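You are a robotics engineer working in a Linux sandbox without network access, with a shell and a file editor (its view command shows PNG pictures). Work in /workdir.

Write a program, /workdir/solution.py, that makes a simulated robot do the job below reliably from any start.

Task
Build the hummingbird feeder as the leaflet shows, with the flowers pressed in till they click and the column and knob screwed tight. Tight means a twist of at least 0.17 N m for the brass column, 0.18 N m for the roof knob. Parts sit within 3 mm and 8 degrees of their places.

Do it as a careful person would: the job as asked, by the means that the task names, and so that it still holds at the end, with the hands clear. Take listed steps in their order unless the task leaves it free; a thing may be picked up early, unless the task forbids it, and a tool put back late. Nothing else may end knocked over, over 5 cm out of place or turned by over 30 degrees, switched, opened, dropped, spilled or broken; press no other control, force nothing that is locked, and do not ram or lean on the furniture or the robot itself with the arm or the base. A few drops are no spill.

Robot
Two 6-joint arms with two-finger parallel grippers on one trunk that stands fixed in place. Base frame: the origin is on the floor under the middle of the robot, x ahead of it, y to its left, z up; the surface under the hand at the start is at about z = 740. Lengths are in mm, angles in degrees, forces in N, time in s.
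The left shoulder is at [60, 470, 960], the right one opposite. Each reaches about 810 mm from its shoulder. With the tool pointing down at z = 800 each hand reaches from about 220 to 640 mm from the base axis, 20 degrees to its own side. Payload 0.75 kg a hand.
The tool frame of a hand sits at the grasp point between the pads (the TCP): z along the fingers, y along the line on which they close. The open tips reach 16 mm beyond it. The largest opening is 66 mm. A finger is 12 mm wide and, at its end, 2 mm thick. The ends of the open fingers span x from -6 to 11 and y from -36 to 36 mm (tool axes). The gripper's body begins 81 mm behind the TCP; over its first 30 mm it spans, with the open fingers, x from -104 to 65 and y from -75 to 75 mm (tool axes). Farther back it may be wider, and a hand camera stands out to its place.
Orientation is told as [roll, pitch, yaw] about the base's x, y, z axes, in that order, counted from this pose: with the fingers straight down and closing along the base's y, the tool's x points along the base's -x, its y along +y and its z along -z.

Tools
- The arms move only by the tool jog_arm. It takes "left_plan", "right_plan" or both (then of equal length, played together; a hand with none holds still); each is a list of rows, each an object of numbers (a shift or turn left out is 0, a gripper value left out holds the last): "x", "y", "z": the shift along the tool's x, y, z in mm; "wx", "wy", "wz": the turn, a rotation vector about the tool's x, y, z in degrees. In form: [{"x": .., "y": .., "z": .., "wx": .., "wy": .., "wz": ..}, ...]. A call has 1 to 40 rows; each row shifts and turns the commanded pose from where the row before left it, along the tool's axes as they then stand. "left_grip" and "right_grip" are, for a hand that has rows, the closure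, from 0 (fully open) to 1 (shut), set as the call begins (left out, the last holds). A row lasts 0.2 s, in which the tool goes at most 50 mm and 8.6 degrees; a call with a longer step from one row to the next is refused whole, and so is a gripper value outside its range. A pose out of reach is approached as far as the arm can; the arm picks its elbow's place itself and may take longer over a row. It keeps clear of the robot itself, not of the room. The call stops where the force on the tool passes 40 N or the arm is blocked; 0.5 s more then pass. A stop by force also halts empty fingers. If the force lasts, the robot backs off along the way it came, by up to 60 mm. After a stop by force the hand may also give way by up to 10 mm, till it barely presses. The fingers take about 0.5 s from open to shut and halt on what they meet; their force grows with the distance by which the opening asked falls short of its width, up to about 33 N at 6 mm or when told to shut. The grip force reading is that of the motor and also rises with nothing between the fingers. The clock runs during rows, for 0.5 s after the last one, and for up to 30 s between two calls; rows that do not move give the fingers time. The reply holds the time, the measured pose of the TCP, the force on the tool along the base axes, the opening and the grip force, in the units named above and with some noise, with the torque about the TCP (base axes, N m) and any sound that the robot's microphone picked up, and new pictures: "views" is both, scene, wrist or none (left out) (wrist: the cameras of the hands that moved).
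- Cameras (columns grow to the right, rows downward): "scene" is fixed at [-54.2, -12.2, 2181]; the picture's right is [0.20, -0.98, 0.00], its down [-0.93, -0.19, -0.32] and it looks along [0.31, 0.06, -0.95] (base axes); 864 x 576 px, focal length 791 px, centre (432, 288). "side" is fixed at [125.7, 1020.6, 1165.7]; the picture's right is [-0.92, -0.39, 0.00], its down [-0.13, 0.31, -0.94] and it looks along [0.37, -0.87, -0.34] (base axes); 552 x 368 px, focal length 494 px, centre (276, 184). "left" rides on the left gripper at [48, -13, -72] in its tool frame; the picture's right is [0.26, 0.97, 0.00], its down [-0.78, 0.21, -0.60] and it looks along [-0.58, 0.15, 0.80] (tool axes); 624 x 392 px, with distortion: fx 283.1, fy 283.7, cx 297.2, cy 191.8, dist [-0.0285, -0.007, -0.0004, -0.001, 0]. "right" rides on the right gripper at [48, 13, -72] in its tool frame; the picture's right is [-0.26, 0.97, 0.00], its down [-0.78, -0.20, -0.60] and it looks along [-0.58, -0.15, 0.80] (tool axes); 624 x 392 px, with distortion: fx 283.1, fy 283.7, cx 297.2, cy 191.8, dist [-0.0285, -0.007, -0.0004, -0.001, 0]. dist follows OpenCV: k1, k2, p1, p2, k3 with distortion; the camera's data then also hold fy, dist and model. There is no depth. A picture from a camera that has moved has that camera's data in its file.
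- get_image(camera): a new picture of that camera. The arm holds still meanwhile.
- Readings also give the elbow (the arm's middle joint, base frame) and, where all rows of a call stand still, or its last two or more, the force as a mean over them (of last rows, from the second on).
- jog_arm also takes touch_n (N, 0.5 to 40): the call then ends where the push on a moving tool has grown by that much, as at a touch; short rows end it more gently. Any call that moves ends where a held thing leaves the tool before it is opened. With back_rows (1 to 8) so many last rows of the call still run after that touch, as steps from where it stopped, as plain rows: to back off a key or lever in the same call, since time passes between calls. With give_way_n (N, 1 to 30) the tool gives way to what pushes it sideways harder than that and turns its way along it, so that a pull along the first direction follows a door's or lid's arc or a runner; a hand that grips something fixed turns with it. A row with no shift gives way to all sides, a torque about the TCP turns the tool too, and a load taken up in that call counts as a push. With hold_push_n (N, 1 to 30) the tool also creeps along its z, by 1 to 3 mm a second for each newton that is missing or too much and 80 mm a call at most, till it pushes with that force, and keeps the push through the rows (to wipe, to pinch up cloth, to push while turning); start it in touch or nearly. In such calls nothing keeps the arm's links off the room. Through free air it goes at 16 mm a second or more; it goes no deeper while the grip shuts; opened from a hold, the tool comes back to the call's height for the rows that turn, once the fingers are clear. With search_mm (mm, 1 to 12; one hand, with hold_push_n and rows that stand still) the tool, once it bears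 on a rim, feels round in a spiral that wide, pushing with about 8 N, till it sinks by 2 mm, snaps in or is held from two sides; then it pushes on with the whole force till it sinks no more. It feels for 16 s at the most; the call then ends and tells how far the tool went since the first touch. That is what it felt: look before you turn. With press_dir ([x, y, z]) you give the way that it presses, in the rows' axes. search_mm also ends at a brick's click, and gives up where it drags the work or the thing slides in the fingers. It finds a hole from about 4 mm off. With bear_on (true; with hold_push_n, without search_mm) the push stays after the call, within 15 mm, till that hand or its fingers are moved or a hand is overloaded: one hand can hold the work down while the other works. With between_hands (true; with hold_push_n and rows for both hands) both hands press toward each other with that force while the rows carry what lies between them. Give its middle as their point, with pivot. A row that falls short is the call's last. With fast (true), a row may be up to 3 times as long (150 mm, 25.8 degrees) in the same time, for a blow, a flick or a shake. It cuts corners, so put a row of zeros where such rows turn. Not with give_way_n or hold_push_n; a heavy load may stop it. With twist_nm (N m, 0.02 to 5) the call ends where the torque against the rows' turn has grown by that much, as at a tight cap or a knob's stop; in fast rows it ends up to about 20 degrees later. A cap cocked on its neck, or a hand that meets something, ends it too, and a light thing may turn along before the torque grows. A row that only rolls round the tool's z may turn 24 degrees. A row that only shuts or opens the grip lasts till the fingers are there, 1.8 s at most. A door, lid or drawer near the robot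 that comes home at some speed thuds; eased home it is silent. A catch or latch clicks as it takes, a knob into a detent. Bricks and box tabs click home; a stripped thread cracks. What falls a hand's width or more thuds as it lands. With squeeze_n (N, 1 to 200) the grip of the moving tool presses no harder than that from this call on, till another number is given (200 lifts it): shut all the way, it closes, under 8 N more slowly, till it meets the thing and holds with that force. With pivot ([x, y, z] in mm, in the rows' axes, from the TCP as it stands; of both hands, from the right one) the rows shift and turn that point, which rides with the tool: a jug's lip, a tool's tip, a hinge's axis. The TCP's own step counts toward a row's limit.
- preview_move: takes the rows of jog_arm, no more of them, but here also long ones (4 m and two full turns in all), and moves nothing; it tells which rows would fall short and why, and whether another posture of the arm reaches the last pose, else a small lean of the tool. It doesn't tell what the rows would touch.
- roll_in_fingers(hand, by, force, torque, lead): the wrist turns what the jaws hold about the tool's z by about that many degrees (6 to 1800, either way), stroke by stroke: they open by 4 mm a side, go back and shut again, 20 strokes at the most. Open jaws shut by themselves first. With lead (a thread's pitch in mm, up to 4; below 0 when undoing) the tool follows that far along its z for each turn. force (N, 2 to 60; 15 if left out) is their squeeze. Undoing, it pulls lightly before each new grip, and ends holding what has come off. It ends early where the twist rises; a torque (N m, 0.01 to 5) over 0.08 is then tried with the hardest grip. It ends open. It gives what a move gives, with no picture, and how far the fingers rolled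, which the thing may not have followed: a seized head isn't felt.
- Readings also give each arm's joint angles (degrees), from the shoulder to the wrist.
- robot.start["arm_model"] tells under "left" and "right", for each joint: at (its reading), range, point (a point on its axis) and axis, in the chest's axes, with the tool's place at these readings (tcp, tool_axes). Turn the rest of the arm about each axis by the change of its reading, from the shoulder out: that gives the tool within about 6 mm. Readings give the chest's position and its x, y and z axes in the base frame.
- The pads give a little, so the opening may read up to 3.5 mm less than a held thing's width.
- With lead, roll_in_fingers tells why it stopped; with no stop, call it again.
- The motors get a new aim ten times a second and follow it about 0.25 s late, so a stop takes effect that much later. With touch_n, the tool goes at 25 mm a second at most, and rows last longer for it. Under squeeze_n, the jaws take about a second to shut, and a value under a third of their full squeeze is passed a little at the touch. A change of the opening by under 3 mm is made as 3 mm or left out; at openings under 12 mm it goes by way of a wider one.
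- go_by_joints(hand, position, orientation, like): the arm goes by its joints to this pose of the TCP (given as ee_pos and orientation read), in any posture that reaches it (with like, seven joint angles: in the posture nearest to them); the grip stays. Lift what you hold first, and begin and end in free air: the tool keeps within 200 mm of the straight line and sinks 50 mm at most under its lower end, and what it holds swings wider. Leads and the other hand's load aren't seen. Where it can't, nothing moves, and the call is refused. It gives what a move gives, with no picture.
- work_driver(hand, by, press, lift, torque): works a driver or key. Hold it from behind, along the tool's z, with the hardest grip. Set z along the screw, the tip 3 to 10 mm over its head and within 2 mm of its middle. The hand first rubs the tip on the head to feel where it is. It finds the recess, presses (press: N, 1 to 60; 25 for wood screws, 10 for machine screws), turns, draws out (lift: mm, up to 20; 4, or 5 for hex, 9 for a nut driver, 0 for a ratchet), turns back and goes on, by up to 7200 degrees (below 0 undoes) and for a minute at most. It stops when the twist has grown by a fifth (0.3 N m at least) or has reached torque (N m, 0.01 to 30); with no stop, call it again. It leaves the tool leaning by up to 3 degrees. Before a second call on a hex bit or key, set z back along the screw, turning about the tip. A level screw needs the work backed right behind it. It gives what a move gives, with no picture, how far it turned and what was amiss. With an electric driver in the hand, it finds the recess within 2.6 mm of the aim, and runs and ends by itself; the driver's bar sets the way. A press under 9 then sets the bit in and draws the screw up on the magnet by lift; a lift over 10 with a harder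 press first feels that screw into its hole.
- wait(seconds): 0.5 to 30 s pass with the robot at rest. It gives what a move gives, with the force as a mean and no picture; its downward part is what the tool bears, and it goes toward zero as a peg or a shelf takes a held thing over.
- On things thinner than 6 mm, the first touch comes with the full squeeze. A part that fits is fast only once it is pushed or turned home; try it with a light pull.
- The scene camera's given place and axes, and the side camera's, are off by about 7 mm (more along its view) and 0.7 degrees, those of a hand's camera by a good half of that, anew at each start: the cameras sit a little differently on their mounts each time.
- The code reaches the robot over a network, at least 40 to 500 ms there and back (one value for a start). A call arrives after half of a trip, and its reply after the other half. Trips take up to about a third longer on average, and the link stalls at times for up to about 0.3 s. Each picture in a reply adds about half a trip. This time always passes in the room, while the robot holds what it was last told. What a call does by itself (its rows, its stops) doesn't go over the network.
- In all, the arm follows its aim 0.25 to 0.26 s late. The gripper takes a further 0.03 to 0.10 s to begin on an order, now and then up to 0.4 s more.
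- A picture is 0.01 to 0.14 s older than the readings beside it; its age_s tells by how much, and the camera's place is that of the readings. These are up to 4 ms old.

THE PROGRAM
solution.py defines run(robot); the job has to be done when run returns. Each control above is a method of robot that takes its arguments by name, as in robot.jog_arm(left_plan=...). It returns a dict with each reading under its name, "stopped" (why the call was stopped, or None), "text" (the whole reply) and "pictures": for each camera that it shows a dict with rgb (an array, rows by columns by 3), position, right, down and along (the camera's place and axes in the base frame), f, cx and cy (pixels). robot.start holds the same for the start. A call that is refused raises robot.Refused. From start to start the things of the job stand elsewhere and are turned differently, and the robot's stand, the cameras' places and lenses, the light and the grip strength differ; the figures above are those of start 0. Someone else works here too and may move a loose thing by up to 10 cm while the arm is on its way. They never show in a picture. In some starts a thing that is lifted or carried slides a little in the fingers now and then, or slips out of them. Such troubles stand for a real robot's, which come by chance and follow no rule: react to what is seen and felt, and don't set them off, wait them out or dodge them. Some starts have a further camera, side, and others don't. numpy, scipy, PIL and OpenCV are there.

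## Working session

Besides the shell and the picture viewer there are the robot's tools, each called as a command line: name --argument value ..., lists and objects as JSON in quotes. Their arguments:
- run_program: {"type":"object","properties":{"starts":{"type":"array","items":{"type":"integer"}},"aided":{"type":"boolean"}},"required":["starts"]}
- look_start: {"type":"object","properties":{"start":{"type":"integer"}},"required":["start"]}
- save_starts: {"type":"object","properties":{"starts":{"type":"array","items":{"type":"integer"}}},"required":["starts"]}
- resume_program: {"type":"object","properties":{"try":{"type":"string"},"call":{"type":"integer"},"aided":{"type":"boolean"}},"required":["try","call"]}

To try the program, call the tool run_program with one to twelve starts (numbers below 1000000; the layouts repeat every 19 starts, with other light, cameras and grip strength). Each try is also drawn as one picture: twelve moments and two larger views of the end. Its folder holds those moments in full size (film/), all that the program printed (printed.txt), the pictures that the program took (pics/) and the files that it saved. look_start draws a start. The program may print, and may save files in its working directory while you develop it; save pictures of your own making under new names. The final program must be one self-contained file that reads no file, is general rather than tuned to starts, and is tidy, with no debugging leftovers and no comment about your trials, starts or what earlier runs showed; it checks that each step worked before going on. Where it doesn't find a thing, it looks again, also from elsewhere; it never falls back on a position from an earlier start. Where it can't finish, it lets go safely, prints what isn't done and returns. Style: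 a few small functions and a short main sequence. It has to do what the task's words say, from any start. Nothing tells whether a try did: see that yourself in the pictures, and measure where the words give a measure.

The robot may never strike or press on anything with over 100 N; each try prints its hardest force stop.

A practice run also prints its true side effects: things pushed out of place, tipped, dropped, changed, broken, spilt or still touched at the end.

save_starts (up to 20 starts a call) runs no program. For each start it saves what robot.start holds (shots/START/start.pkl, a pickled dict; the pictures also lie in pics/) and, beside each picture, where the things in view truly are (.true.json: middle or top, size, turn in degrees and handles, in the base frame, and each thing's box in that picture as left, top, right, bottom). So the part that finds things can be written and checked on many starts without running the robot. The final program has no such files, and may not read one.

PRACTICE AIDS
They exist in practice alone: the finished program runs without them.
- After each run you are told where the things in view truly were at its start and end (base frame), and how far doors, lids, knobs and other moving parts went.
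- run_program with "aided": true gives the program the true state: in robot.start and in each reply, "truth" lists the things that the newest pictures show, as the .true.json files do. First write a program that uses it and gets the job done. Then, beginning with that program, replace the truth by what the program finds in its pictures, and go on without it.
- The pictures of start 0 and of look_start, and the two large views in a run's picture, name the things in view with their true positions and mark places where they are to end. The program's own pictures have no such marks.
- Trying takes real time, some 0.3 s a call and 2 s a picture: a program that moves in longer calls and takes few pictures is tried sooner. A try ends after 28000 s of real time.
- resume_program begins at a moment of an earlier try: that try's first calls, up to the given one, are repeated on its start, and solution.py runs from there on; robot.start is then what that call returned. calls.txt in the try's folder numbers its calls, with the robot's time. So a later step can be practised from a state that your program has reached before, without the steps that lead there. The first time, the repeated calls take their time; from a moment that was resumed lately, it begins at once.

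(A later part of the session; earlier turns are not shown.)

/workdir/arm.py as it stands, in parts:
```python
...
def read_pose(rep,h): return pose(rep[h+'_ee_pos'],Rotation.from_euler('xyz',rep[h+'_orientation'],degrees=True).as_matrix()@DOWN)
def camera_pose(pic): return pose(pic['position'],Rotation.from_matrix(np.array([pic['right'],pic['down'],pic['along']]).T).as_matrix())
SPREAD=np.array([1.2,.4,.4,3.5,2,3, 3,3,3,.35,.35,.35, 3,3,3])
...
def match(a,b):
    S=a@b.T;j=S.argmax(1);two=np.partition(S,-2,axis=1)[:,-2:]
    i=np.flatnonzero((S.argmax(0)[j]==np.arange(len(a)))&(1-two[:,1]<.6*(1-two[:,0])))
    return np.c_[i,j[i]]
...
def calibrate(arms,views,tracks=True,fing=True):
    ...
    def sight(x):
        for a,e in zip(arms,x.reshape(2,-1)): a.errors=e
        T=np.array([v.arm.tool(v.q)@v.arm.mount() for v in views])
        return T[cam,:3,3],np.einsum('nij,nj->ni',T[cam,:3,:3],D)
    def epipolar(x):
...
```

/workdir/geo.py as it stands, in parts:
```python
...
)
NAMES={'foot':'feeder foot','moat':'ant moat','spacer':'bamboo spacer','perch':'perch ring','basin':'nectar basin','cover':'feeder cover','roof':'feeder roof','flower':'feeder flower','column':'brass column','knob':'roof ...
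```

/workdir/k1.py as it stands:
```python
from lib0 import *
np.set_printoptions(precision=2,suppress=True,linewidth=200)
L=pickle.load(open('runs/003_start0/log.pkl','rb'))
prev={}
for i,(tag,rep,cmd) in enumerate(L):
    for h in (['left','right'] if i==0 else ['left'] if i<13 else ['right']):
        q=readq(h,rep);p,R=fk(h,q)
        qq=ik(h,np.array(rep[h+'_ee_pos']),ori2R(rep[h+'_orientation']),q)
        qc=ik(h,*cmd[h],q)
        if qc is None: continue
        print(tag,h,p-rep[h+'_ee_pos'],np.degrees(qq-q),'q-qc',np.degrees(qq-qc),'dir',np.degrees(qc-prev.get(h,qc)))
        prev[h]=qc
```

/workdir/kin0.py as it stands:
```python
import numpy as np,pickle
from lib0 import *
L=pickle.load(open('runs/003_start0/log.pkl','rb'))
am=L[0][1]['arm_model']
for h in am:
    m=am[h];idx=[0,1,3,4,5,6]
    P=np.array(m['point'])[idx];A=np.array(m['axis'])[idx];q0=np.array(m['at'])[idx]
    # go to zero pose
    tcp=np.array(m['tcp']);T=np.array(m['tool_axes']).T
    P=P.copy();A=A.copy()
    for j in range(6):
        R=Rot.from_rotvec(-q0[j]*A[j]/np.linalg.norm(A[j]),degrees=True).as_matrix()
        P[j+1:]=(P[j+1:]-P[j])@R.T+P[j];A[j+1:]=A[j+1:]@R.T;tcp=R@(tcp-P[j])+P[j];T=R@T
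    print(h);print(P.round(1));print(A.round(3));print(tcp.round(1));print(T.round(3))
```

```bash
mkdir -p /workdir/src /workdir/old && cd /workdir && mv ba?.py f?.py fing?.py g?.py k1.py kin0.py c1.py old/ && cat > src/a_geometry.py <<'E'
"""Builds the hummingbird feeder with two arms. Lengths are in mm, angles in degrees, poses are 4 x 4 matrices."""
import copy
import itertools

import cv2
import numpy as np
from numpy.linalg import inv, norm
from scipy.sparse import coo_matrix
from scipy.sparse.csgraph import connected_components
from scipy.spatial import ConvexHull, cKDTree
from scipy.spatial.transform import Rotation

TABLE = 740.0
UP = np.array([0, 0, 1.0])
HERE = np.eye(4)
DOWN = np.diag([-1.0, 1, -1, 1])


class Trouble(Exception):
    """A step did not work."""


# ---------------------------------------------------------------- poses

def pose(shift=(0, 0, 0), turn=(0, 0, 0)):
    """The pose made of a shift and a rotation vector or matrix."""
    T = np.eye(4)
    T[:3, :3] = Rotation.from_rotvec(turn, degrees=True).as_matrix() if np.ndim(turn) == 1 else turn
    T[:3, 3] = shift
    return T


def spin(axis, angle):
    """The turn about the x, y or z axis."""
    i, j = {'x': (1, 2), 'y': (2, 0), 'z': (0, 1)}[axis]
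    T = np.eye(4)
    T[i, i] = T[j, j] = np.cos(np.radians(angle))
    T[j, i] = np.sin(np.radians(angle))
    T[i, j] = -T[j, i]
    return T


def lift(height):
    return pose(UP * height)


def twist(T):
    """The shift and the rotation vector of a pose, as six numbers."""
    return np.r_[T[:3, 3], Rotation.from_matrix(T[:3, :3]).as_rotvec(degrees=True)]


def untwist(x):
    return pose(x[:3], x[3:])


def apply(T, points):
    return np.asarray(points) @ T[:3, :3].T + T[:3, 3]


def unit(v):
    return v / (norm(v, axis=-1, keepdims=True) + 1e-12)


def wrap(angle, period=360):
    return (angle + period / 2) % period - period / 2


def bearing(v):
    return np.degrees(np.arctan2(v[1], v[0]))


def lean(T):
    """The angle between a pose's z axis and the vertical."""
    return np.degrees(np.arccos(np.clip(T[2, 2], -1, 1)))


def between(A, B, step=10.0):
    """Poses along the straight way from A to B."""
    x = twist(inv(A) @ B)
    n = int(max(norm(x[:3]) / step, norm(x[3:]) / 4)) + 1
    return [A @ untwist(x * k / n) for k in range(1, n + 1)]


# ---------------------------------------------------------------- shapes

def ring(radius, z, n, at=(0, 0)):
    a = (np.arange(n) + .5) * 2 * np.pi / n
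    return np.c_[at[0] + radius * np.cos(a), at[1] + radius * np.sin(a), np.full(n, float(z))]


def line(a, b, n):
    """Points of a straight edge, each with its direction."""
    return np.c_[a + np.outer((np.arange(n) + .5) / n, b - a), np.tile(unit(b - a), (n, 1))]


class Lump:
    """A convex body, perhaps with a hole, that hides what lies behind it."""

    def __init__(self, corners, hole=None):
        planes = ConvexHull(corners).equations
        self.planes = planes[np.unique(planes.round(4), axis=0, return_index=True)[1]]
        self.hole = hole
        self.fixed = np.zeros((0, 6))

    def edges(self, eye):
        return self.fixed

    def span(self, points, rays, grow):
        """How far along each ray it enters and leaves the body."""
        room = grow - (points @ self.planes[:, :3].T + self.planes[:, 3])
        rate = rays @ self.planes[:, :3].T
        t = room / np.where(np.abs(rate) < 1e-9, 1e-9, rate)
        return np.where(rate <= -1e-9, t, -1e9).max(1), np.where(rate > -1e-9, t, 1e9).min(1)


class Solid(Lump):
    """An upright cone or prism. `show` names the edges to look for: bottom rim, top rim, walls."""

    def __init__(self, r0, z0, r1, z1, show='btw', sides=0, at=(0, 0), hole=None):
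        self.ends, self.at, self.contour = ((r0, z0), (r1, z1)), np.array(at, float), 'w' in show and not sides
        corner = 1 / np.cos(np.pi / sides) if sides else 1
        low, high = (ring(r * corner, z, sides or 24, at) for r, z in self.ends)
        super().__init__(np.r_[low, high], hole)
        edges = [self.fixed] + ([hole.fixed] if hole else [])
        for rim, corners, (r, z) in zip('bt', (low, high), self.ends):
            if rim in show and sides:
                edges += [line(a, b, 2 + int(norm(a - b) / 6)) for a, b in zip(corners, np.roll(corners, 1, 0))]
            elif rim in show:
                n = 10 + int(r * .7)
                edges.append(np.c_[ring(r, z, n, at), np.cross(UP, ring(1, 0, n))])
        if 'w' in show and sides:
            edges += [line(a, b, 2 + int(norm(a - b) / 7)) for a, b in zip(low, high)]
        self.fixed = np.concatenate(edges)

    def edges(self, eye):
        (r0, z0), (r1, z1) = self.ends
        away = eye[:2] - self.at
        cos = (r0 + (r1 - r0) * (eye[2] - z0) / (z1 - z0)) / norm(away)
        if not self.contour or abs(cos) >= 1:
            return self.fixed
        sides = [np.array([np.cos(a), np.sin(a)]) for a in np.radians(bearing(away)) + np.arccos(cos) * np.array([-1, 1])]
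        return np.concatenate([self.fixed] + [line(np.r_[self.at + r0 * u, z0], np.r_[self.at + r1 * u, z1], 6) for u in sides])


def hidden(solids, points, eye, grow=-.2):
    """Which points the solids hide from the eye."""
    far = norm(eye - points, axis=1)
    rays = (eye - points) / far[:, None]
    out = np.zeros(len(points), bool)
    for solid in solids:
        enter, leave = solid.span(points, rays, grow)
        enter, leave = np.maximum(enter, .3), np.minimum(leave, far)
        hit = enter < leave
        if solid.hole:
            first, last = solid.hole.span(points, rays, .3 - min(grow, 0))
            hit &= (enter < first) | (leave > last)
        out |= hit
    return out


FINGER = [[(8, 0, 16), (8, 2, 16), (-1, 0, 16), (-1, 2, 16), (19.5, 5.5, -40), (19.5, 26.5, -40), (-29, 7.6, -62), (-29, 30, -62)],
          [(x, y, z) for x, z in ((20, -40), (27, -44), (31, -51), (31, -58), (22, -80), (-20, -80), (-20, -60)) for y in (6.5, 36)]]
FINGER_EDGES = [((8.46, 2.74, 14), (16.35, 19.67, -25), 14), ((7.5, 0, 15.8), (0, -.1, 15.4), 4), ((-2.54, .17, 12), (-23.08, 5.91, -45), 14)]


def both_fingers(points, width):
    return [(np.array(points) + [0, width / 2, 0]) * [1, side, 1] for side in (-1, 1)]
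E
cat > src/b_vision.py <<'E'
from a_geometry import *  # BUILD


# ---------------------------------------------------------------- pictures

def camera_pose(picture):
    axes = np.array([picture['right'], picture['down'], picture['along']]).T
    return pose(picture['position'], Rotation.from_matrix(axes).as_matrix())


class View:
    """A picture of a hand's camera, freed of distortion, with the joint readings that go with it."""

    def __init__(self, arm, picture):
        self.focal, self.middle = np.array([picture['f'], picture['fy']]), np.array([picture['cx'], picture['cy']])
        self.size = np.array(picture['rgb'].shape[1::-1])
        K = np.r_[np.c_[np.diag(self.focal), self.middle], [UP]]
        maps = cv2.initUndistortRectifyMap(K, np.array(picture['dist'], float), None, K, self.size.tolist(), cv2.CV_32F)
        self.rgb = cv2.remap(picture['rgb'], *maps, cv2.INTER_CUBIC, borderMode=cv2.BORDER_REPLICATE)
        self.tone = cv2.GaussianBlur(np.sqrt(self.rgb.astype(np.float32) * 255), (0, 0), .6)
        self.arm, self.q = arm, backward(arm.shoulder, camera_pose(picture) @ inv(arm.stated_mount), arm.q)
        self.fingers = [Lump(c) for piece in FINGER for c in both_fingers(piece, arm.width)]
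        self.others = []
        self.locate()

    def locate(self):
        self.tool = self.arm.tool(self.q)
        self.camera = self.tool @ self.arm.mount()
        self.eye = self.camera[:3, 3]

    def project(self, points):
        p = (points - self.eye) @ self.camera[:3, :3]
        return p[..., :2] / np.maximum(p[..., 2:], 1) * self.focal + self.middle

    def rays(self, pixels):
        """Directions in the camera's own axes."""
        return unit(np.c_[(pixels - self.middle) / self.focal, np.ones(len(pixels))])

    def sees(self, points, blockers=()):
        pixels = self.project(points)
        free = ((pixels > 4) & (pixels < self.size - 5)).all(1)
        for solids, T in [(self.fingers, self.tool), *self.others, *blockers]:
            free[free] = ~hidden(solids, apply(inv(T), points[free]), apply(inv(T), self.eye), grow=1.)
        return free

    def outline(self, solids, T, blockers=()):
        """The visible edge points of a shape at a pose, with their pixels and their normals in the picture."""
        eye = apply(inv(T), self.eye)
        edges = np.concatenate([solid.edges(eye) for solid in solids])
        edges = edges[~hidden(solids, edges[:, :3], eye)]
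        edges = edges[self.sees(apply(T, edges[:, :3]), blockers)]
        return (edges[:, :3], *self.normals(edges, T))

    def normals(self, edges, T):
        pixels = self.project(apply(T, edges[:, :3]))
        along = unit(self.project(apply(T, edges[:, :3] + .1 * edges[:, 3:])) - pixels)
        return pixels, np.c_[-along[:, 1], along[:, 0]]

    def nearest_edges(self, pixels, normals, sigma):
        """How far along each normal the likeliest edge of the picture lies, and a weight from 0 to 1."""
        steps = np.arange(-np.ceil(2.5 * sigma) - 1, np.ceil(2.5 * sigma) + 1.01, .5)
        grid = pixels[:, None] + steps[:, None] * normals[:, None]
        profile = sum(sample(self.tone, grid + k * normals[:, None, ::-1] * [1, -1]) for k in (-1, 0, 1)) / 3
        slope = norm(profile[:, 2:] - profile[:, :-2], axis=2)
        a, b, c = slope[:, :-2], slope[:, 1:-1], slope[:, 2:]
        peak = (b >= a) & (b > c)
        offset = steps[2:-2] + .25 * (a - c) / np.minimum(a - 2 * b + c, -1e-6) * peak
        weight = peak * b ** 2 / (b ** 2 + 36) * np.exp(-.5 * (offset / sigma) ** 2)
        best = np.arange(len(pixels)), weight.argmax(1)
        return offset[best], weight[best]


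def sample(image, pixels):
    return cv2.remap(image, pixels.astype(np.float32), None, cv2.INTER_LINEAR, borderMode=cv2.BORDER_REPLICATE)


def align(solids, guess, shots, spread, sigmas, blockers=()):
    """Moves a shape until its edges lie on those of the pictures; returns its pose and the share of edges that match.

    A shot is a view and the pose of what carries the shape in it. `spread` tells how far off the guess may be.
    """
    x, spread, nudges = np.zeros(6), np.array(spread, float), [untwist(.01 * e) for e in np.eye(6)]
    for sigma in sigmas:
        T, rows = guess @ untwist(x), [np.zeros((0, 8))]
        for view, carrier in shots:
            points, pixels, normals = view.outline(solids, carrier @ T, blockers)
            if len(points):
                rates = [((view.project(apply(carrier @ T @ d, points)) - pixels) * normals).sum(1) / .01 for d in nudges]
                rows.append(np.array([*rates, *view.nearest_edges(pixels, normals, sigma)]).T)
        rows = np.concatenate(rows)
        rates, offset, weight = rows[:, :6], rows[:, 6], rows[:, 7]
        weighted = rates.T * weight / sigma ** 2
        step = np.linalg.solve(weighted @ rates + np.diag(spread ** -2), weighted @ offset - x / spread ** 2)
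        x = twist(untwist(x) @ untwist(step))
    return guess @ untwist(x), weight.sum() / (len(weight) + 5)


# ---------------------------------------------------------------- calibration

ERROR_SPREAD = np.array([1.2, .4, .4, 3.5, 2, 3] + [3, 3, 3, .35, .35, .35] + [3, 3, 3])


def features(view):
    """Directions and descriptors of a picture's distinct spots."""
    keys, marks = cv2.SIFT_create(contrastThreshold=.02).detectAndCompute(cv2.cvtColor(view.rgb, cv2.COLOR_RGB2GRAY), None)
    rays, mount = view.rays(np.array([key.pt for key in keys]) - .25), view.arm.mount()
    free = ~hidden(view.fingers, apply(mount, 300 * rays), mount[:3, 3], grow=4)
    return rays[free], np.sqrt(marks / marks.sum(1, keepdims=True))[free]


def matches(a, b):
    likeness = a @ b.T
    best, (second, first) = likeness.argmax(1), np.partition(likeness, -2, axis=1)[:, -2:].T
    good = np.flatnonzero((likeness.argmax(0)[best] == np.arange(len(a))) & (1 - first < .6 * (1 - second)))
    return np.c_[good, best[good]]


def descend(residuals, x, spread, scales):
    """Robust least squares, with x drawn toward zero as its spread tells."""
    for scale in scales:
        r = residuals(x)
        rates = np.array([residuals(x + .01 * e) - r for e in np.eye(len(x))]) / .01
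        weighted = rates / (scale ** 2 + r ** 2)
        x = x - np.linalg.solve(weighted @ rates.T + np.diag(spread ** -2), weighted @ r + x / spread ** 2)
    return x


def finger_misfit(views):
    """Finds the open fingers, which all views of one hand share; returns their misfit as a function of the mount's errors."""
    still = copy.copy(views[0])
    still.tone = np.median([view.tone for view in views], 0)
    edges = np.concatenate([line(*ends, n) for a, b, n in FINGER_EDGES for ends in both_fingers([a, b], 66)])

    def seen(errors):
        still.camera = still.arm.stated_mount @ untwist(errors)
        still.eye = still.camera[:3, 3]
        return still.normals(edges, HERE)

    def settle(errors):
        for sigma in (4, 3, 2, 1.5, 1, 1, 1):
            pixels, normals = seen(errors)
            offset, weight = still.nearest_edges(pixels, normals, sigma)
            misfit = lambda e: (((seen(e)[0] - pixels) * normals).sum(1) - offset) * np.sqrt(weight)
            errors = descend(misfit, errors, ERROR_SPREAD[6:12], [sigma])
        return weight.sum(), misfit

    starts = itertools.product((-6, -2, 2, 6), (-6, -2, 2, 6), (-3, 3), [0], [0], [0])
    return max((settle(np.array(start, float)) for start in starts), key=lambda found: found[0])[1]


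def calibrate(arms, views):
    """Finds the errors of the joint readings, camera mounts and shoulders from spots that several pictures share."""
    rays, marks = zip(*map(features, views))
    first = np.cumsum([0] + [len(r) for r in rays])
    rays, owner = np.concatenate(rays), np.repeat(np.arange(len(views)), np.diff(first))
    pairs = (matches(marks[i], marks[j]) + first[[i, j]] for i, j in itertools.combinations(range(len(views)), 2))
    pairs = np.concatenate([p for p in pairs if len(p) >= 15])
    misfits = [finger_misfit([view for view in views if view.arm is arm]) for arm in arms]

    def sight(x):
        for arm, errors in zip(arms, x.reshape(2, -1)):
            arm.errors = errors
        cameras = np.array([view.arm.tool(view.q) @ view.arm.mount() for view in views])[owner]
        return cameras[:, :3, 3], np.einsum('nij,nj->ni', cameras[:, :3, :3], rays)

    def pair_gaps(x):
        eyes, lines = sight(x)
        a, b = (np.cross(eyes[pairs[:, 1]] - eyes[pairs[:, 0]], lines[k]) for k in pairs.T)
        return views[0].focal[0] * (a * lines[pairs[:, 1]]).sum(1) / np.sqrt((a * a + b * b).sum(1))

    def track_gaps(x):
        eyes, lines = (a[used] for a in sight(x))
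        across = np.eye(3) - lines[:, :, None] * lines[:, None]
        spots = np.linalg.solve((gather @ across.reshape(-1, 9)).reshape(-1, 3, 3) + 1e-9 * np.eye(3),
                                (gather @ np.einsum('nij,nj->ni', across, eyes))[..., None])[..., 0]
        return views[0].focal[0] * np.cross(unit(spots[track] - eyes), lines).ravel()

    def with_fingers(gaps):
        return lambda x: np.concatenate([gaps(x)] + [misfit(e[6:12]) for misfit, e in zip(misfits, x.reshape(2, -1))])

    spread = np.tile(ERROR_SPREAD, 2)
    x = descend(with_fingers(pair_gaps), np.zeros(30), spread, np.repeat([30, 20, 12, 8, 5, 3, 2, 1], 2))
    good = pairs[np.abs(pair_gaps(x)) < 1]
    label = connected_components(coo_matrix((np.ones(len(good)), good.T), (len(rays),) * 2), directed=False)[1]
    used = np.flatnonzero(np.bincount(label)[label] >= 3)
    track = np.unique(label[used], return_inverse=True)[1]
    gather = coo_matrix((np.ones(len(used)), (track, np.arange(len(used))))).tocsr()
    gaps = track_gaps(descend(with_fingers(track_gaps), x, spread, [.5] * 5))
    for view in views:
        view.locate()
    print('calibration', len(pairs), len(good), len(used), np.median(np.abs(gaps)).round(3), *(np.r_[a.errors].round(2) for a in arms), sep='\n  ')  # DEV
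    return len(good) > .6 * len(pairs) and np.median(np.abs(gaps)) < .3


# ---------------------------------------------------------------- the arms' geometry

ELBOW, FOREARM, HAND = np.array([59.55, 0, 300]), 300.0, 199.8
STRETCH = norm(ELBOW) + FOREARM
LOWEST, HIGHEST = np.array([-170, -100, 5, -170, -100, -170]), np.array([170, 67, 173, 170, 121, 170])


def forward(shoulder, q):
    elbow = pose(shoulder, HERE[:3, :3]) @ spin('z', q[0]) @ spin('y', q[1]) @ pose(ELBOW, HERE[:3, :3])
    T = elbow @ spin('y', q[2])
    T[:3, 3] += FOREARM * T[:3, 2]
    T = T @ spin('z', q[3]) @ spin('y', q[4]) @ spin('z', q[5])
    T[:3, 3] += HAND * T[:3, 2]
    return T


def backward(shoulder, T, near):
    """The joint angles for a pose of the tool, with the wrist turned the way that is nearest to `near`."""
    wrist = T[:3, 3] - HAND * T[:3, 2] - shoulder
    far, upper, rake = norm(wrist), norm(ELBOW), np.arctan2(ELBOW[0], ELBOW[2])
    raised = np.arccos(min(1, (upper ** 2 + far ** 2 - FOREARM ** 2) / (2 * upper * far)))
    bent = np.arccos(min(1, (far ** 2 - upper ** 2 - FOREARM ** 2) / (2 * upper * FOREARM)))
    q = np.r_[bearing(wrist), np.degrees([np.arccos(wrist[2] / far) - raised - rake, bent + rake])]
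    M = (spin('z', q[0]) @ spin('y', q[1] + q[2])).T @ T
    q = np.r_[q, bearing(M[:, 2]), lean(M), bearing(M[2, :2] * [-1, 1])]
    flipped = wrap(q * [1, 1, 1, 1, -1, 1] + [0, 0, 0, 180, 0, 180])
    return min(q, flipped, key=lambda option: np.abs(option - near)[3:5].sum())
E
cat > src/c_arm.py <<'E'
from b_vision import *  # BUILD


# ---------------------------------------------------------------- moving an arm

FRICTION = np.array([.22, 1.1, .3, .25, .3, .25])  # how far each joint trails its command
FINE = np.array([.04, .06, .06, .15, .1, .3])  # joint errors too small to chase
OPEN = 66.0


def box(xs, ys, zs):
    axes = [np.linspace(low, high, 2 + int((high - low) / 22)) for low, high in (xs, ys, zs)]
    return np.array(list(itertools.product(*axes)))


BODY = np.concatenate([box((-30, 30), (-75, 75), (-130, -81)), box((-104, -30), (-25, 25), (-160, -100)),
                       box((30, 68), (-35, 35), (-110, -68)), box((-30, 30), (-35, 35), (-230, -130))])
FINGER_POINTS = np.concatenate([line(np.array(FINGER[0][k], float), np.array(FINGER[0][k + 4], float), 8)[:, :3] for k in range(4)]
                               + [line(np.array([3.5, 2, 16]), np.array([-5, 28, -50]), 8)[:, :3], *FINGER])


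class Arm:
    """One arm: where it truly is, and commands that allow for its joints' friction."""

    def __init__(self, robot, side):
        self.robot, self.side, self.other = robot, side, None
        self.shoulder = np.array([60, 470 if side == 'left' else -470, 960.])
        self.errors = np.zeros(15)  # of the six joints, the camera's mount and the shoulder's place
        self.q = self.aim = np.array([0, 0, 90, 0, 90, 0.])
        self.slack = np.zeros(6)
        self.read(robot.start)
        self.aim, self.slack, self.aim_known = self.q, np.zeros(6), True
        self.stated_mount = inv(forward(self.shoulder, self.q)) @ camera_pose(robot.start['pictures'][side])
        self.load = self.hold = None  # the part in the hand and its pose in the tool's frame

    def tool(self, q=None):
        return forward(self.shoulder + self.errors[12:], (self.q if q is None else q) + self.errors[:6])

    def mount(self):
        return self.stated_mount @ untwist(self.errors[6:12])

    def solve(self, T, near=None):
        return backward(self.shoulder + self.errors[12:], T, self.q if near is None else near) - self.errors[:6]

    def reach_left(self, T):
        return STRETCH - norm(T[:3, 3] - HAND * T[:3, 2] - self.shoulder - self.errors[12:])

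    def read(self, reply):
        turn = Rotation.from_euler('xyz', reply[self.side + '_orientation'], degrees=True).as_matrix()
        q = backward(self.shoulder, pose(reply[self.side + '_ee_pos'], turn) @ DOWN, self.q)
        self.slack, self.q = np.clip(self.slack - (q - self.q), -FRICTION, FRICTION), q
        self.width, self.reply = reply[self.side + '_width'], reply

    def call(self, control, **options):
        reply = getattr(self.robot, control)(**options)
        if self.side + '_ee_pos' in reply:
            self.read(reply)
            self.other.read(reply)
        return reply

    def forget_aim(self):
        """To be called when the robot has chosen the command itself."""
        self.aim, self.slack, self.aim_known = self.q, np.zeros(6), False

    def regain_aim(self):
        """Sets the command anew; needs free air."""
        if not self.aim_known:
            at = [self.reply[self.side + key] for key in ('_ee_pos', '_orientation', '_joint angles')]
            self.forget_aim()
            self.call('go_by_joints', hand=self.side, position=at[0], orientation=at[1], like=at[2])
            self.aim_known = True

    def rows(self, goals, gain=1.0):
        """The rows that take the joints through these angles, each leading its goal by the friction."""
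        rows, last, sag = [], self.q, self.aim - self.q - self.slack
        for goal in goals:
            way = goal - last
            lead = .8 * FRICTION * np.tanh(way / FINE)
            lead = np.where((np.abs(way) > FINE) & (self.slack * np.sign(way) > np.abs(lead)), self.slack, lead)
            aim = last + gain * way + sag + lead
            steps = [forward(self.shoulder, q) for q in np.linspace(self.aim, aim, 2 + int(np.abs(aim - self.aim).max() / 20))]
            for A, B in zip(steps, steps[1:]):
                x = twist(inv(A) @ B)
                n = 1 + int(max(norm(x[:3]) / 45, norm(x[3:]) / 8))
                parts = [A @ untwist(x * k / n) for k in range(n + 1)]
                rows += [dict(zip(('x', 'y', 'z', 'wx', 'wy', 'wz'), twist(inv(C) @ D).tolist())) for C, D in zip(parts, parts[1:])]
            self.aim, self.slack, last = aim, lead, goal
        self.slack = self.slack + last - self.q
        return rows

    def jog(self, rows, opening=None, **options):
        """Plays rows; returns why they were stopped, if they were."""
        if opening is not None:
            options[self.side + '_grip'] = float(np.clip(1 - opening / OPEN, 0, 1))
        for k in range(0, len(rows), 40):
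            reply = self.call('jog_arm', **{self.side + '_plan': rows[k:k + 40]}, **options)
            if reply['stopped'] or 'short' in reply['text'] or 'hold_push_n' in options:
                print('  jog:', self.side, reply['stopped'], '|', self.robot.remarks(reply))  # DEV
                self.forget_aim()
                return reply['stopped']

    def move(self, T, step=30.0, **options):
        """Goes straight to a pose of the tool."""
        goals = [self.q]
        for P in between(self.tool(), T, step):
            goals.append(self.solve(P, goals[-1]))
        return self.jog(self.rows(goals[1:]), **options)

    def miss(self, T):
        """The shift and the turn, in the base's axes, by which the tool is off a pose."""
        now = self.tool()
        return np.r_[now[:3, 3] - T[:3, 3], twist(now @ inv(T))[3:]]

    def settle(self, T, across=1.0, height=2.0, tries=8):
        """Corrects until the tool is this near to a pose."""
        for _ in range(tries):
            miss = self.miss(T)
            if norm(miss[:2]) < across and abs(miss[2]) < height and norm(miss[3:]) < across + .3:
                return True
            self.jog(self.rows([self.solve(T)], gain=.75))
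        return False

    def grip(self, opening, **options):
        self.jog([{}], opening=opening, **options)

    def look(self):
        view = View(self, self.call('get_image', camera=self.side)['pictures'][self.side])
        view.others = [([Lump(c) for piece in FINGER for c in both_fingers(piece, self.other.width)] + [Lump(BODY)], self.other.tool())]
        return view

    def hand_points(self, width=None):
        return np.concatenate([BODY, *both_fingers(FINGER_POINTS, self.width if width is None else width)])

    def points(self, q, width=None):
        """Points all over the hand, its load and the forearm, in the base frame."""
        T = self.tool(q)
        elbow = self.shoulder + apply(spin('z', q[0]) @ spin('y', q[1]), ELBOW)
        points = [apply(T, self.hand_points(width)), line(elbow, apply(T, -HAND * UP), 8)[:, :3]]
        return np.concatenate(points + ([apply(T @ self.hold, self.load.kind.skin)] if self.load else []))
E
cat > devkit.py <<'E'
"""dev harness: logging robot wrapper, checkpoints, overlays"""
import sys,pickle,os,time,glob
sys.path.insert(0,'/workdir/src')
import numpy as np,cv2
np.set_printoptions(precision=2,suppress=True,linewidth=220)
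class Logged:
    def __init__(s,robot,n0=0):
        s._r=robot;s.start=robot.start;s.Refused=robot.Refused;s.n=n0;s.f=open('calls.log','w');s.truth=robot.start.get('truth');s.clock=robot.start['clock']
    def remarks(s,rep):
        return ' / '.join(l for l in rep['text'].split('\n') if not l.startswith(('left_','right_','clock','chest','left joints','right joints','truth')))
    def __getattr__(s,name):
        if name.startswith('_'): raise AttributeError(name)
        def f(**kw):
            s.n+=1;rep=getattr(s._r,name)(**kw);s.clock=rep.get('clock',s.clock)
            if rep.get('truth'): s.truth=rep['truth']
            h=kw.get('hand') or kw.get('camera') or ('left' if 'left_plan' in kw else 'right')
            k={a:(len(b) if a.endswith('_plan') else b) for a,b in kw.items()}
            print(s.n,round(s.clock,1),name,k,'|',*[rep.get(h+x) for x in('_ee_pos','_orientation','_wrist_force','_moment','_width','_finger_force')],'|',rep.get('stopped'),s.remarks(rep),file=s.f,flush=True)
            return rep
        return f
def save(job,name):
    r=job.robot
    class P(pickle.Pickler):
        def persistent_id(s,o): return 'robot' if o is r else None
    for a in job.arms: a.reply={k:v for k,v in a.reply.items() if k!='pictures'}
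    P(open(f'state_{name}.pkl','wb')).dump((r.n,job));print('== checkpoint',name,'call',r.n,'t',round(r.clock))
def load(robot,path):
    class U(pickle.Unpickler):
        def persistent_load(s,k): return robot
    n,job=U(open(path,'rb')).load()
    if robot is not None: robot.n=n
    return job
def overlay(view,items,name=None,scale=2):
    from a_geometry import apply
    im=cv2.resize(view.rgb,None,fx=scale,fy=scale,interpolation=cv2.INTER_CUBIC)
    for S,T in items:
        X,U,N=view.outline(S,T,[o for o in items if o[0] is not S])
        for u in U: cv2.circle(im,tuple((((u+.5)*scale-.5)*16).astype(int)),12,(0,255,255),-1,cv2.LINE_AA,4)
    if name: cv2.imwrite(name,im[...,::-1])
    return im
E
cat > t2.py <<'E'
from devkit import *
from c_arm import *
class R: pass
for run in('004_start0','004_start3','004_start15'):
    L=pickle.load(open(f'runs/{run}/log.pkl','rb'));r=R();r.start=L[0][1];arms=[Arm(r,h) for h in('left','right')]
    allv=[View(a,r['pictures'][a.side]) for a in arms for t,r,c in L if t=='cal' and a.side in r['pictures']]
    hi=[[v for v in allv if v.arm is a and v.tool[2,3]>900] for a in arms]
    for sub in(slice(0,8),slice(-8,None),slice(0,None)):
        for a in arms:a.errors=np.zeros(15)
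        t=time.time();print(calibrate(arms,hi[0][sub]+hi[1][sub]),round(time.time()-t))
E
python3 t2.py | tr '\n' ' ' | sed 's/calibration/\n/g; s/  */ /g; s/\] \[/]\n      [/g'
```

```text
 4112 2119 1294 0.133 [ 1.74 -0.2 -0.5 -7.01 -1.41 -1.33 -5.43 -2.99 -1.55 0.05 0.32 -0.03 0.33 0.63 1.1 ]
      [-0.95 -0.16 -0.32 -0.04 2.12 -2.59 -4.23 -0.95 -1.06 0.02 -0.25 0.02 -0.33 -0.63 -1.11] False 3 
 4024 1840 1200 0.13 [ 1.92 -0.19 -0.27 -7.08 -1.47 -1.49 -5.09 -3.26 -1.1 -0.07 0.21 -0.03 -1.74 1.12 2.42]
      [-0.57 -0.24 -0.24 -0.04 2.08 -2.6 -4.2 -0.95 -1. 0.02 -0.27 0.01 1.74 -1.12 -2.42] False 3 
 42998 21395 9107 0.238 [ 2.43 -0.06 -0.41 -7.03 -1.49 -2. -4.23 -2.68 -1.47 0.06 -0.19 0.39 -6.18 1.71 1.69]
      [-0.06 -0.21 -0.23 -0.01 2.06 -2.62 -4.22 -1.02 -0.55 0.06 -0.26 0.02 6.18 -1.71 -1.69] False 17 
 3603 1699 1081 0.123 [ 0.17 -0.15 -0.13 -2.48 -1.38 0.92 1.86 -2.15 -4.72 -0.19 -0.01 -0.13 -0.81 2.43 0.55]
      [-0.91 -0.24 -0.12 1.27 1.88 -4.18 -4.8 -1.67 4.28 0.17 0.1 -0.04 0.81 -2.43 -0.54] False 3 
 3891 1750 1095 0.134 [ 0.08 -0.41 0.1 -2.47 -1.48 0.87 1.88 -2. -4.91 -0.13 -0.05 -0.13 0.03 1.25 0.05]
      [-1.16 -0.37 0.08 1.26 1.93 -4.21 -5.03 -1.55 3.72 0.12 0.17 -0.07 -0.03 -1.25 -0.05] False 4 
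 35571 17105 8374 0.226 [ 0.52 -0.19 -0.07 -2.47 -1.42 0.95 1.75 -2.04 -5.4 -0.18 0.02 -0.18 -3.79 1.72 -0.18]
      [-0.6 -0.22 -0.03 1.28 1.88 -4.22 -4.76 -1.77 4.27 0.14 0.09 -0.02 3.76 -1.72 0.21] False 15 
 3679 2050 1278 0.137 [-0.68 -0.08 0.03 1.92 1.4 -4.01 1.23 -0.22 -1.12 -0.24 -0.17 0.38 -0.72 0.49 -2.87]
      [ 0.62 0.52 -0.3 -1.56 1.41 -2.24 1.85 -0.43 6.18 -0.22 0.26 -0.07 0.72 -0.49 2.86] False 3 
 4014 1825 1097 0.11 [-0.5 0.33 -0.09 1.87 1.45 -3.91 1.09 -0.43 -0.95 -0.34 -0.09 0.36 -1.06 -0.99 -0.04]
      [ 0.64 0.3 -0.23 -1.52 1.62 -2.24 2.03 -0.56 6.04 -0.39 0.23 0.03 1.06 0.99 0.04] False 4 
 43228 21704 9773 0.216 [-0.59 0.23 -0.02 1.91 1.32 -4.11 1.65 -0.25 -0.34 -0.21 -0.26 0.49 -0.17 -0.85 -1.15]
      [ 0.47 0.51 -0.28 -1.54 1.5 -2.33 2.18 -0.4 6.05 -0.32 0.18 0.07 0.17 0.85 1.14] False 16 
```

```bash
cd /workdir && sed -i 's/len(good) > .6 \* len(pairs)/len(good) > .25 * len(pairs)/' src/b_vision.py && cat > src/d_parts.py <<'E'
from c_arm import *  # BUILD


# ---------------------------------------------------------------- the parts

class Kind:
    """The shape of a part, with its origin in the middle of its underside."""

    def __init__(self, name, solids, sides=0):
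        self.name, self.solids, self.sides = name, solids, sides
        self.height = max(solid.ends[1][1] for solid in solids)
        self.radius = max(norm(solid.at) + r for solid in solids for r, z in solid.ends)
        self.skin = np.concatenate([ring(r, z, 4 + int(r * .8), solid.at) for solid in solids
                                    for r, z in np.linspace(*solid.ends, 2 + int(norm(np.subtract(*solid.ends)) / 10))])


def hub(bottom, top):
    return Solid(13, bottom, 13, top, 'tw', 4, hole=Solid(6.3, -1, 6.3, top, 't', 4))


def cup(radius, height):
    return Solid(radius, 0, radius, height, 'bt', hole=Solid(radius - 3.5, 4, radius - 3.5, height, 't'))


PORTS = [(43, 0), (0, 43), (-43, 0), (0, -43)]
FOOT = Kind('foot', [Solid(60, 0, 60, 10, 'bt'), Solid(6, 10, 6, 151, 'tw', 4), Solid(4, 151, 4, 169, 'tw')], 4)
MOAT = Kind('ant moat', [cup(40, 20), hub(4, 34)], 4)
SPACER = Kind('spacer', [Solid(15, 0, 15, 34, hole=Solid(8.5, -1, 8.5, 34, 't'))])
PERCH = Kind('perch ring', [Solid(78, 2.5, 78, 3, 't', hole=Solid(72, -1, 72, 3, 't')), hub(0, 20)], 4)
BASIN = Kind('basin', [cup(61, 28), hub(4, 28)], 4)
COVER = Kind('cover', [Solid(63, 0, 63, 4, 'bt'), hub(4, 20)] + [Solid(4.2, 1, 4.2, 4, 't', at=at) for at in PORTS], 4)
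ROOF = Kind('roof', [Solid(68, 0, 68, 3.4, 'bt'), Solid(68, 3.4, 13, 21, ''), Solid(13, 21, 13, 34, hole=Solid(4.6, 0, 4.6, 34, 't'))])
FLOWER = Kind('flower', [Solid(4, 0, 4, 12, 'w'), Solid(4, 12, 10, 22, ''), Solid(13, 22, 13, 25, 't')], 6)
COLUMN = Kind('column', [Solid(11, 0, 11, 54, sides=6), Solid(4, 54, 4, 84, 'tw')], 6)
KNOB = Kind('knob', [Solid(13.4, 0, 13.4, 20, sides=8), Solid(13.4, 20, 1, 30, 'w', 8)], 8)


class Part:
    def __init__(self, kind, T):
        self.kind, self.pose = kind, T

    def shape(self):
        return self.kind.solids, self.pose

    def points(self):
        return apply(self.pose, self.kind.skin)
E
cat > src/e_paths.py <<'E'
from d_parts import *  # BUILD


# ---------------------------------------------------------------- finding a way

CRUISE = 835.0  # what stands on the table is lower than this, but for the feeder and the leaflets


def heading(arm, point, yaw=0.0, out=0.0, side=0.0):
    """The tool pointing down at a point, leaning out and sideways as seen from the shoulder, then turned about itself."""
    return pose(point) @ spin('z', bearing(point - arm.shoulder)) @ spin('y', -out) @ spin('x', side) @ DOWN @ spin('z', yaw)


def facing(arm, point, distance, *angles):
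    """The pose from which the hand's camera sees a point well."""
    return heading(arm, np.array(point, float), *angles) @ pose([.3 * distance, 0, -distance])


def feasible(arm, T, spare=8.0):
    q = arm.solve(T, np.array([0, 0, 0, 0, 60, 0]))
    return arm.reach_left(T) > spare and (q > LOWEST).all() and (q < HIGHEST).all() and abs(q[4]) > 12


class Room:
    """What a moving hand has to keep away from."""

    def __init__(self, arm, things, wall):
        self.arm, self.wall = arm, wall
        self.things = cKDTree(np.concatenate([np.zeros((1, 3))] + [thing.points() for thing in things if thing is not arm.load]))
        self.partner = cKDTree(arm.other.points(arm.other.q))

    def clearance(self, q, floor=CRUISE, width=None):
        points = self.arm.points(q, width)
        x, z = points[:, 0], points[:, 2]
        return min(self.things.query(points, distance_upper_bound=60)[0].min(), self.partner.query(points, distance_upper_bound=90)[0].min() - 25,
                   (z - floor).min() + 25, (self.wall + .25 * (z - TABLE) - x).min(), np.maximum(x - 200, z - 850).min())

    def raised(self, T, height, pull):
        """A pose at this height over T, drawn toward the shoulder as far as the reach demands and by `pull` more."""
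        T = lift(max(0, height - T[2, 3])) @ T
        wrist = T[:3, 3] - HAND * T[:3, 2] - self.arm.shoulder
        excess = norm(wrist[:2]) - np.sqrt((STRETCH - 15) ** 2 - wrist[2] ** 2)
        return pose(-unit(wrist * [1, 1, 0]) * (max(0, excess) + pull)) @ T

    def way(self, goal):
        """Joint angles that lead from where the arm is to a pose."""
        arm, start, found = self.arm, self.arm.tool(), []
        end = arm.solve(goal, np.array([0, 0, 0, 0, 60, 0]))
        enough = min(25, self.clearance(arm.q) - 2, self.clearance(end) - 2)
        for pull, height in itertools.product((0, 90, 170), (0, 900, 950, 1000, 1050, 1100)):
            stops = [arm.q, arm.solve(self.raised(start, height, pull)), arm.solve(self.raised(goal, height, pull), end), end]
            path = [q for a, b in zip(stops, stops[1:]) for q in np.linspace(a, b, 2 + int(np.abs((b - a) * [1, 1, 1, .5, .5, .4]).max() / 3))[1:]]
            found.append((min(map(self.clearance, path)), path))
            if found[-1][0] >= enough:
                break
        clearance, path = max(found, key=lambda option: option[0])
        if clearance < min(10, enough - 5):
            raise Trouble(f'no free way for the {arm.side} hand')
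        return path
E
cat > src/f_job.py <<'E'
from e_paths import *  # BUILD

SURVEY = [((400, -30), 0, 20, 0), ((490, 70), 55, 25, 12), ((340, 110), -60, 0, -20), ((400, 200), 100, 5, 18), ((520, 260), -30, 25, -10),
          ((350, 330), -100, -10, 0), ((450, 400), 40, 10, -22), ((500, 500), -45, 15, 15), ((360, 500), 10, -8, 0)]


class Job:
    def __init__(self, robot):
        self.robot = robot
        self.arms = left, right = Arm(robot, 'left'), Arm(robot, 'right')
        left.other, right.other = right, left
        self.parts, self.wall = [], 590.0

    def room(self, arm):
        return Room(arm, self.parts, self.wall)

    def travel(self, arm, T):
        arm.regain_aim()
        stopped = arm.jog(arm.rows(self.room(arm).way(T)))
        if stopped:
            raise Trouble(f'the {arm.side} hand was stopped on its way: {stopped}')

    def park(self, arm):
        self.travel(arm, heading(arm, np.array([330, .9 * arm.shoulder[1], 1020])))

    def survey_poses(self, arm):
        s = np.sign(arm.shoulder[1])
        return [facing(arm, (x, s * y, TABLE), 250, s * yaw, out, s * side) for (x, y), yaw, out, side in SURVEY]

    def survey(self):
        views = []
        for arm in self.arms:
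            self.park(arm.other)
            for T in self.survey_poses(arm):
                self.travel(arm, T)
                views.append(arm.look())
        return views

    def part(self, kind):
        return next(part for part in self.parts if part.kind is kind)
E
cat > t2.py <<'E'
from devkit import *
from f_job import *
class R: pass
r=R();r.start=pickle.load(open('shots/0/start.pkl','rb'));job=Job(r)
X=np.array([[x,y,760.] for x in range(600,260,-40) for y in range(560,-561,-40)]);cnt=np.zeros(len(X),int)
for a in job.arms:
    for T in job.survey_poses(a):
        v=View(a,r.start['pictures'][a.side]);v.q=a.solve(T);v.locate();cnt+=v.sees(X)
        if a.side=='left':
            t=time.time();w=job.room(a).way(T);print(T[:3,3],v.q,feasible(a,T),a.points(v.q)[:,2].min().round(),a.points(v.q)[:,0].max().round(),len(w),round(time.time()-t,2));a.q=v.q
print(cnt.reshape(9,-1))
E
python3 t2.py
```

```text
[312.29  98.99 949.27] [-55.78   8.21 103.59  -0.    48.2   -0.  ] True 932.0 375.0 12 0.01
[387.36 176.56 955.02] [-48.28   4.79 109.18  20.67  44.07  34.83] True 924.0 433.0 7 0.01
[336.29 154.62 997.14] [-39.62  14.55  85.14 -19.58  85.11 -44.99] True 976.0 482.0 13 0.01
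[ 388.02  200.57 1000.73] [-48.02  11.5   88.49  18.95  78.79  86.12] True 984.0 443.0 20 0.01
[371.99 334.7  941.59] [-15.43 -11.6  130.71 -21.8   39.72  -4.4 ] True 913.0 440.0 17 0.01
[368.53 239.04 983.94] [ -35.91   12.94   88.27   -1.75   88.64 -109.95] True 962.0 468.0 17 0.01
[382.22 552.73 940.51] [ 28.08   3.09 113.32 -24.49  71.85  89.64] True 917.0 455.0 29 0.02
[397.97 376.84 946.27] [-26.93  -0.71 115.98  23.42  61.81 -88.47] True 928.0 455.0 26 0.01
[320.55 509.14 997.85] [  8.27 -11.31 114.83   0.36  84.47  12.5 ] True 981.0 447.0 16 0.01
[[ 5  4  3  5  7  7  5  6  7  8  9  9 11 10  8 10 11  9  9  7  6  6  5  7  7  5  3  4  5]
 [ 6  6  4  5  6  7  5  6  7  7  7 10 10 10 10 10 10 10  7  7  6  6  5  7  7  5  4  5  6]
 [ 6  6  6  5  5  6  5  6  8  7  8  8  8  8  8  9  8  8  8  7  7  6  5  6  5  5  6  6  6]
 [ 6  7  7  7  6  4  5  6  8  8  8  8  6  5  4  5  6  8  8  7  7  6  5  4  6  7  7  7  6]
 [ 6  6  6  6  5  5  4  7  7  7  8  7  6  6  4  6  6  7  8  6  6  7  4  5  6  6  6  6  5]
 [ 4  6  6  6  4  4  4  4  6  5  6  7  7  7  6  7  7  7  6  6  6  4  4  4  4  6  6  5  4]
 [ 4  4  5  6  5  5  5  5  5  5  6  6  7  7  6  7  7  6  6  6  5  5  5  5  5  6  5  4  4]
 [ 4  5  5  4  5  6  6  7  6  5  5  5  5  6  6  6  5  5  5  5  6  7  6  6  5  4  5  4  4]
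 [ 4  4  5  4  4  5  5  4  5  4  4  6  4  4  6  4  4  6  5  5  5  4  5  5  4  4  4  4  4]]
```

```bash
cd /workdir && python3 - <<'E'
import re
s=open('src/e_paths.py').read()
s=s.replace('''def heading(arm, point, yaw=0.0, out=0.0, side=0.0):
    """The tool pointing down at a point, leaning out and sideways as seen from the shoulder, then turned about itself."""
    return pose(point) @ spin('z', bearing(point - arm.shoulder)) @ spin('y', -out) @ spin('x', side) @ DOWN @ spin('z', yaw)
''','''def heading(arm, point, tilt=0.0, swing=0.0, roll=0.0):
    """The tool at a point: tilted from straight down to point away from the shoulder, swung sideways, rolled about itself."""
    point = np.array(point, float)
    return pose(point) @ spin('z', bearing(point - arm.shoulder) + swing) @ spin('y', -tilt) @ DOWN @ spin('z', roll + swing)
''')
s=s.replace("heading(arm, np.array(point, float), *angles)","heading(arm, point, *angles)")
s=s.replace("def __init__(self, arm, things, wall):\n        self.arm, self.wall = arm, wall","def __init__(self, arm, things, wall, floor):\n        self.arm, self.wall, self.floor = arm, wall, floor")
s=s.replace("def clearance(self, q, floor=CRUISE, width=None):","def clearance(self, q, width=None):").replace("(z - floor).min() + 25","(z - self.floor).min()")
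s=s.replace("CRUISE = 835.0","CRUISE = 810.0")
open('src/e_paths.py','w').write(s)
s=open('src/f_job.py').read()
s=re.sub(r"SURVEY = .*?\n\n\n","""SURVEY = [((400, -30), 20, 0, 0), ((490, 70), 27, 28, 55), ((340, 110), 20, -90, -60), ((400, 200), 18, 75, 100), ((520, 260), 27, -22, -30),
          ((350, 330), -10, 0, -100), ((450, 400), 24, -65, 40), ((500, 500), 21, 45, -45), ((360, 500), -8, 0, 10)]


""",s,flags=re.S)
s=s.replace("self.parts, self.wall = [], 590.0","self.parts, self.wall, self.floor = [], 590.0, 915.0").replace("self.parts, self.wall)","self.parts, self.wall, self.floor)")
s=s.replace("250, s * yaw, out, s * side) for (x, y), yaw, out, side in SURVEY","270, tilt, s * swing, s * roll) for (x, y), tilt, swing, roll in SURVEY")
s=s.replace("np.array([330, .9 * arm.shoulder[1], 1020])","(330, .9 * arm.shoulder[1], 1020)")
open('src/f_job.py','w').write(s)
E
python3 t2.py | head -9
cat >> devkit.py <<'E'
TN={'feeder foot':'FOOT','ant moat':'MOAT','bamboo spacer':'SPACER','perch ring':'PERCH','nectar basin':'BASIN','feeder cover':'COVER','feeder roof':'ROOF','feeder flower':'FLOWER','brass column':'COLUMN','roof knob':'KNOB'}
def truth_parts(things):
    import d_parts as D
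    out=[]
    for t in things:
        if t['name'] in TN:
            k=getattr(D,TN[t['name']]);out.append(D.Part(k,D.pose(t['centre'])@D.spin('z',t['yaw'])@D.spin('y',t['tilt'])@D.lift(-t['size'][2]/2)))
    return out
def layout(n):
    import json
    th={}
    for f in sorted(glob.glob(f'/workdir/shots/{n%19}/pics/*.true.json')):
        for t in json.load(open(f))['things']: th[(t['name'],tuple(t['centre']))]=t
    return list(th.values())
E
cat > solution.py <<'E'
import sys
sys.path.insert(0,'/workdir')
from devkit import *
from f_job import *
def run(robot):
    job=Job(Logged(robot))
    job.views=job.survey();print(calibrate(job.arms,job.views))
    save(job,'survey')
E
```

```text
[305.27 109.3  966.01] [-55.78   4.91 104.57  -0.    50.52   0.  ] True 948.0 368.0 12 0.01
[383.78 181.53 976.09] [-48.31   2.62 107.43  19.46  48.58  39.43] True 946.0 430.0 8 0.01
[ 336.    158.19 1017.71] [-39.28  13.51  82.68 -19.49  88.53 -45.84] True 996.0 482.0 14 0.01
[ 390.42  201.69 1021.72] [-47.37  11.12  84.84  18.06  82.45  88.94] True 1005.0 445.0 20 0.01
[358.79 337.31 957.93] [-15.79 -15.96 131.4  -20.02  42.69  -9.08] True 929.0 427.0 18 0.01
[ 370.02  231.76 1003.46] [ -36.59   13.39   83.86   -1.87   92.58 -110.74] True 981.0 470.0 18 0.01
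[371.65 562.24 956.8 ] [ 30.42   0.54 113.06 -23.98  74.6   88.73] True 933.0 445.0 29 0.02
[386.68 370.1  963.04] [-28.82  -3.44 115.66  22.74  64.94 -86.95] True 945.0 446.0 27 0.05
[ 317.39  509.87 1018.47] [  8.51 -12.66 112.15   0.39  88.51  12.76] True 1002.0 444.0 16 0.01
```

run_program --starts '[0]' --aided true

```text
start 0: the program ran to its end; ended at 120 s after 38 calls; force stops 0; side effects: none; picture: runs/008_start0/film.png
truly, at the start (base frame, mm): feeder foot middle [535.0, 43.0, 824.0], turned -90.0 degrees; ant moat middle [390.0, 308.0, 757.0], turned -125.0 degrees; bamboo spacer middle [503.0, 305.0, 757.0], turned 70.0 degrees; perch ring middle [500.0, 472.0, 750.0], turned 92.0 degrees; nectar basin middle [546.0, 194.0, 754.0], turned -86.0 degrees; feeder cover middle [549.0, -109.0, 750.0], turned -86.0 degrees; feeder roof middle [538.0, -267.0, 757.0], turned -90.0 degrees; feeder flower middle [363.0, -202.0, 753.0], turned 90.0 degrees; feeder flower middle [428.0, 136.0, 753.0], turned 38.0 degrees; feeder flower middle [327.0, -88.0, 753.0], turned -63.0 degrees; feeder flower middle [404.0, 34.0, 753.0], turned -102.0 degrees; brass column middle [346.0, -154.0, 751.0], turned -180.0 degrees; roof knob middle [436.0, -325.0, 763.0], turned 165.0 degrees; shaft cap middle [435.0, -441.0, 758.0], turned -90.0 degrees; crab trap leaflet middle [731.0, -157.0, 873.0], turned 90.0 degrees
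truly, at the end (base frame, mm): feeder foot middle [535.0, 43.0, 824.0], turned -90.0 degrees; ant moat middle [390.0, 308.0, 757.0], turned -125.0 degrees; bamboo spacer middle [503.0, 305.0, 757.0], turned 70.0 degrees; perch ring middle [500.0, 472.0, 750.0], turned 92.0 degrees; nectar basin middle [546.0, 194.0, 754.0], turned -86.0 degrees; feeder cover middle [549.0, -109.0, 750.0], turned -86.0 degrees; feeder roof middle [538.0, -267.0, 757.0], turned -90.0 degrees; feeder flower middle [363.0, -202.0, 753.0], turned 90.0 degrees; feeder flower middle [428.0, 136.0, 753.0], turned 38.0 degrees; feeder flower middle [327.0, -88.0, 753.0], turned -63.0 degrees; feeder flower middle [404.0, 34.0, 753.0], turned -102.0 degrees; brass column middle [346.0, -154.0, 751.0], turned -180.0 degrees; roof knob middle [436.0, -325.0, 763.0], turned 165.0 degrees; steel thumb nut middle [435.0, -511.0, 757.0], turned -90.0 degrees; steel thumb nut middle [435.0, -581.0, 757.0], turned -90.0 degrees; shaft cap middle [435.0, -441.0, 758.0], turned -90.0 degrees
calibration
  3608
  1356
  706
  0.128
  [ 1.4  -0.09 -0.44 -7.02 -1.51 -1.48 -4.91 -3.13 -1.2   0.04  0.15 -0.06  1.49  2.91  1.77]
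  [-0.85 -0.2  -0.32  0.05  2.07 -2.61 -4.1  -1.01 -0.82  0.09 -0.32  0.05 -1.49 -2.91 -1.77]
True
== checkpoint survey call 38 t 119
```

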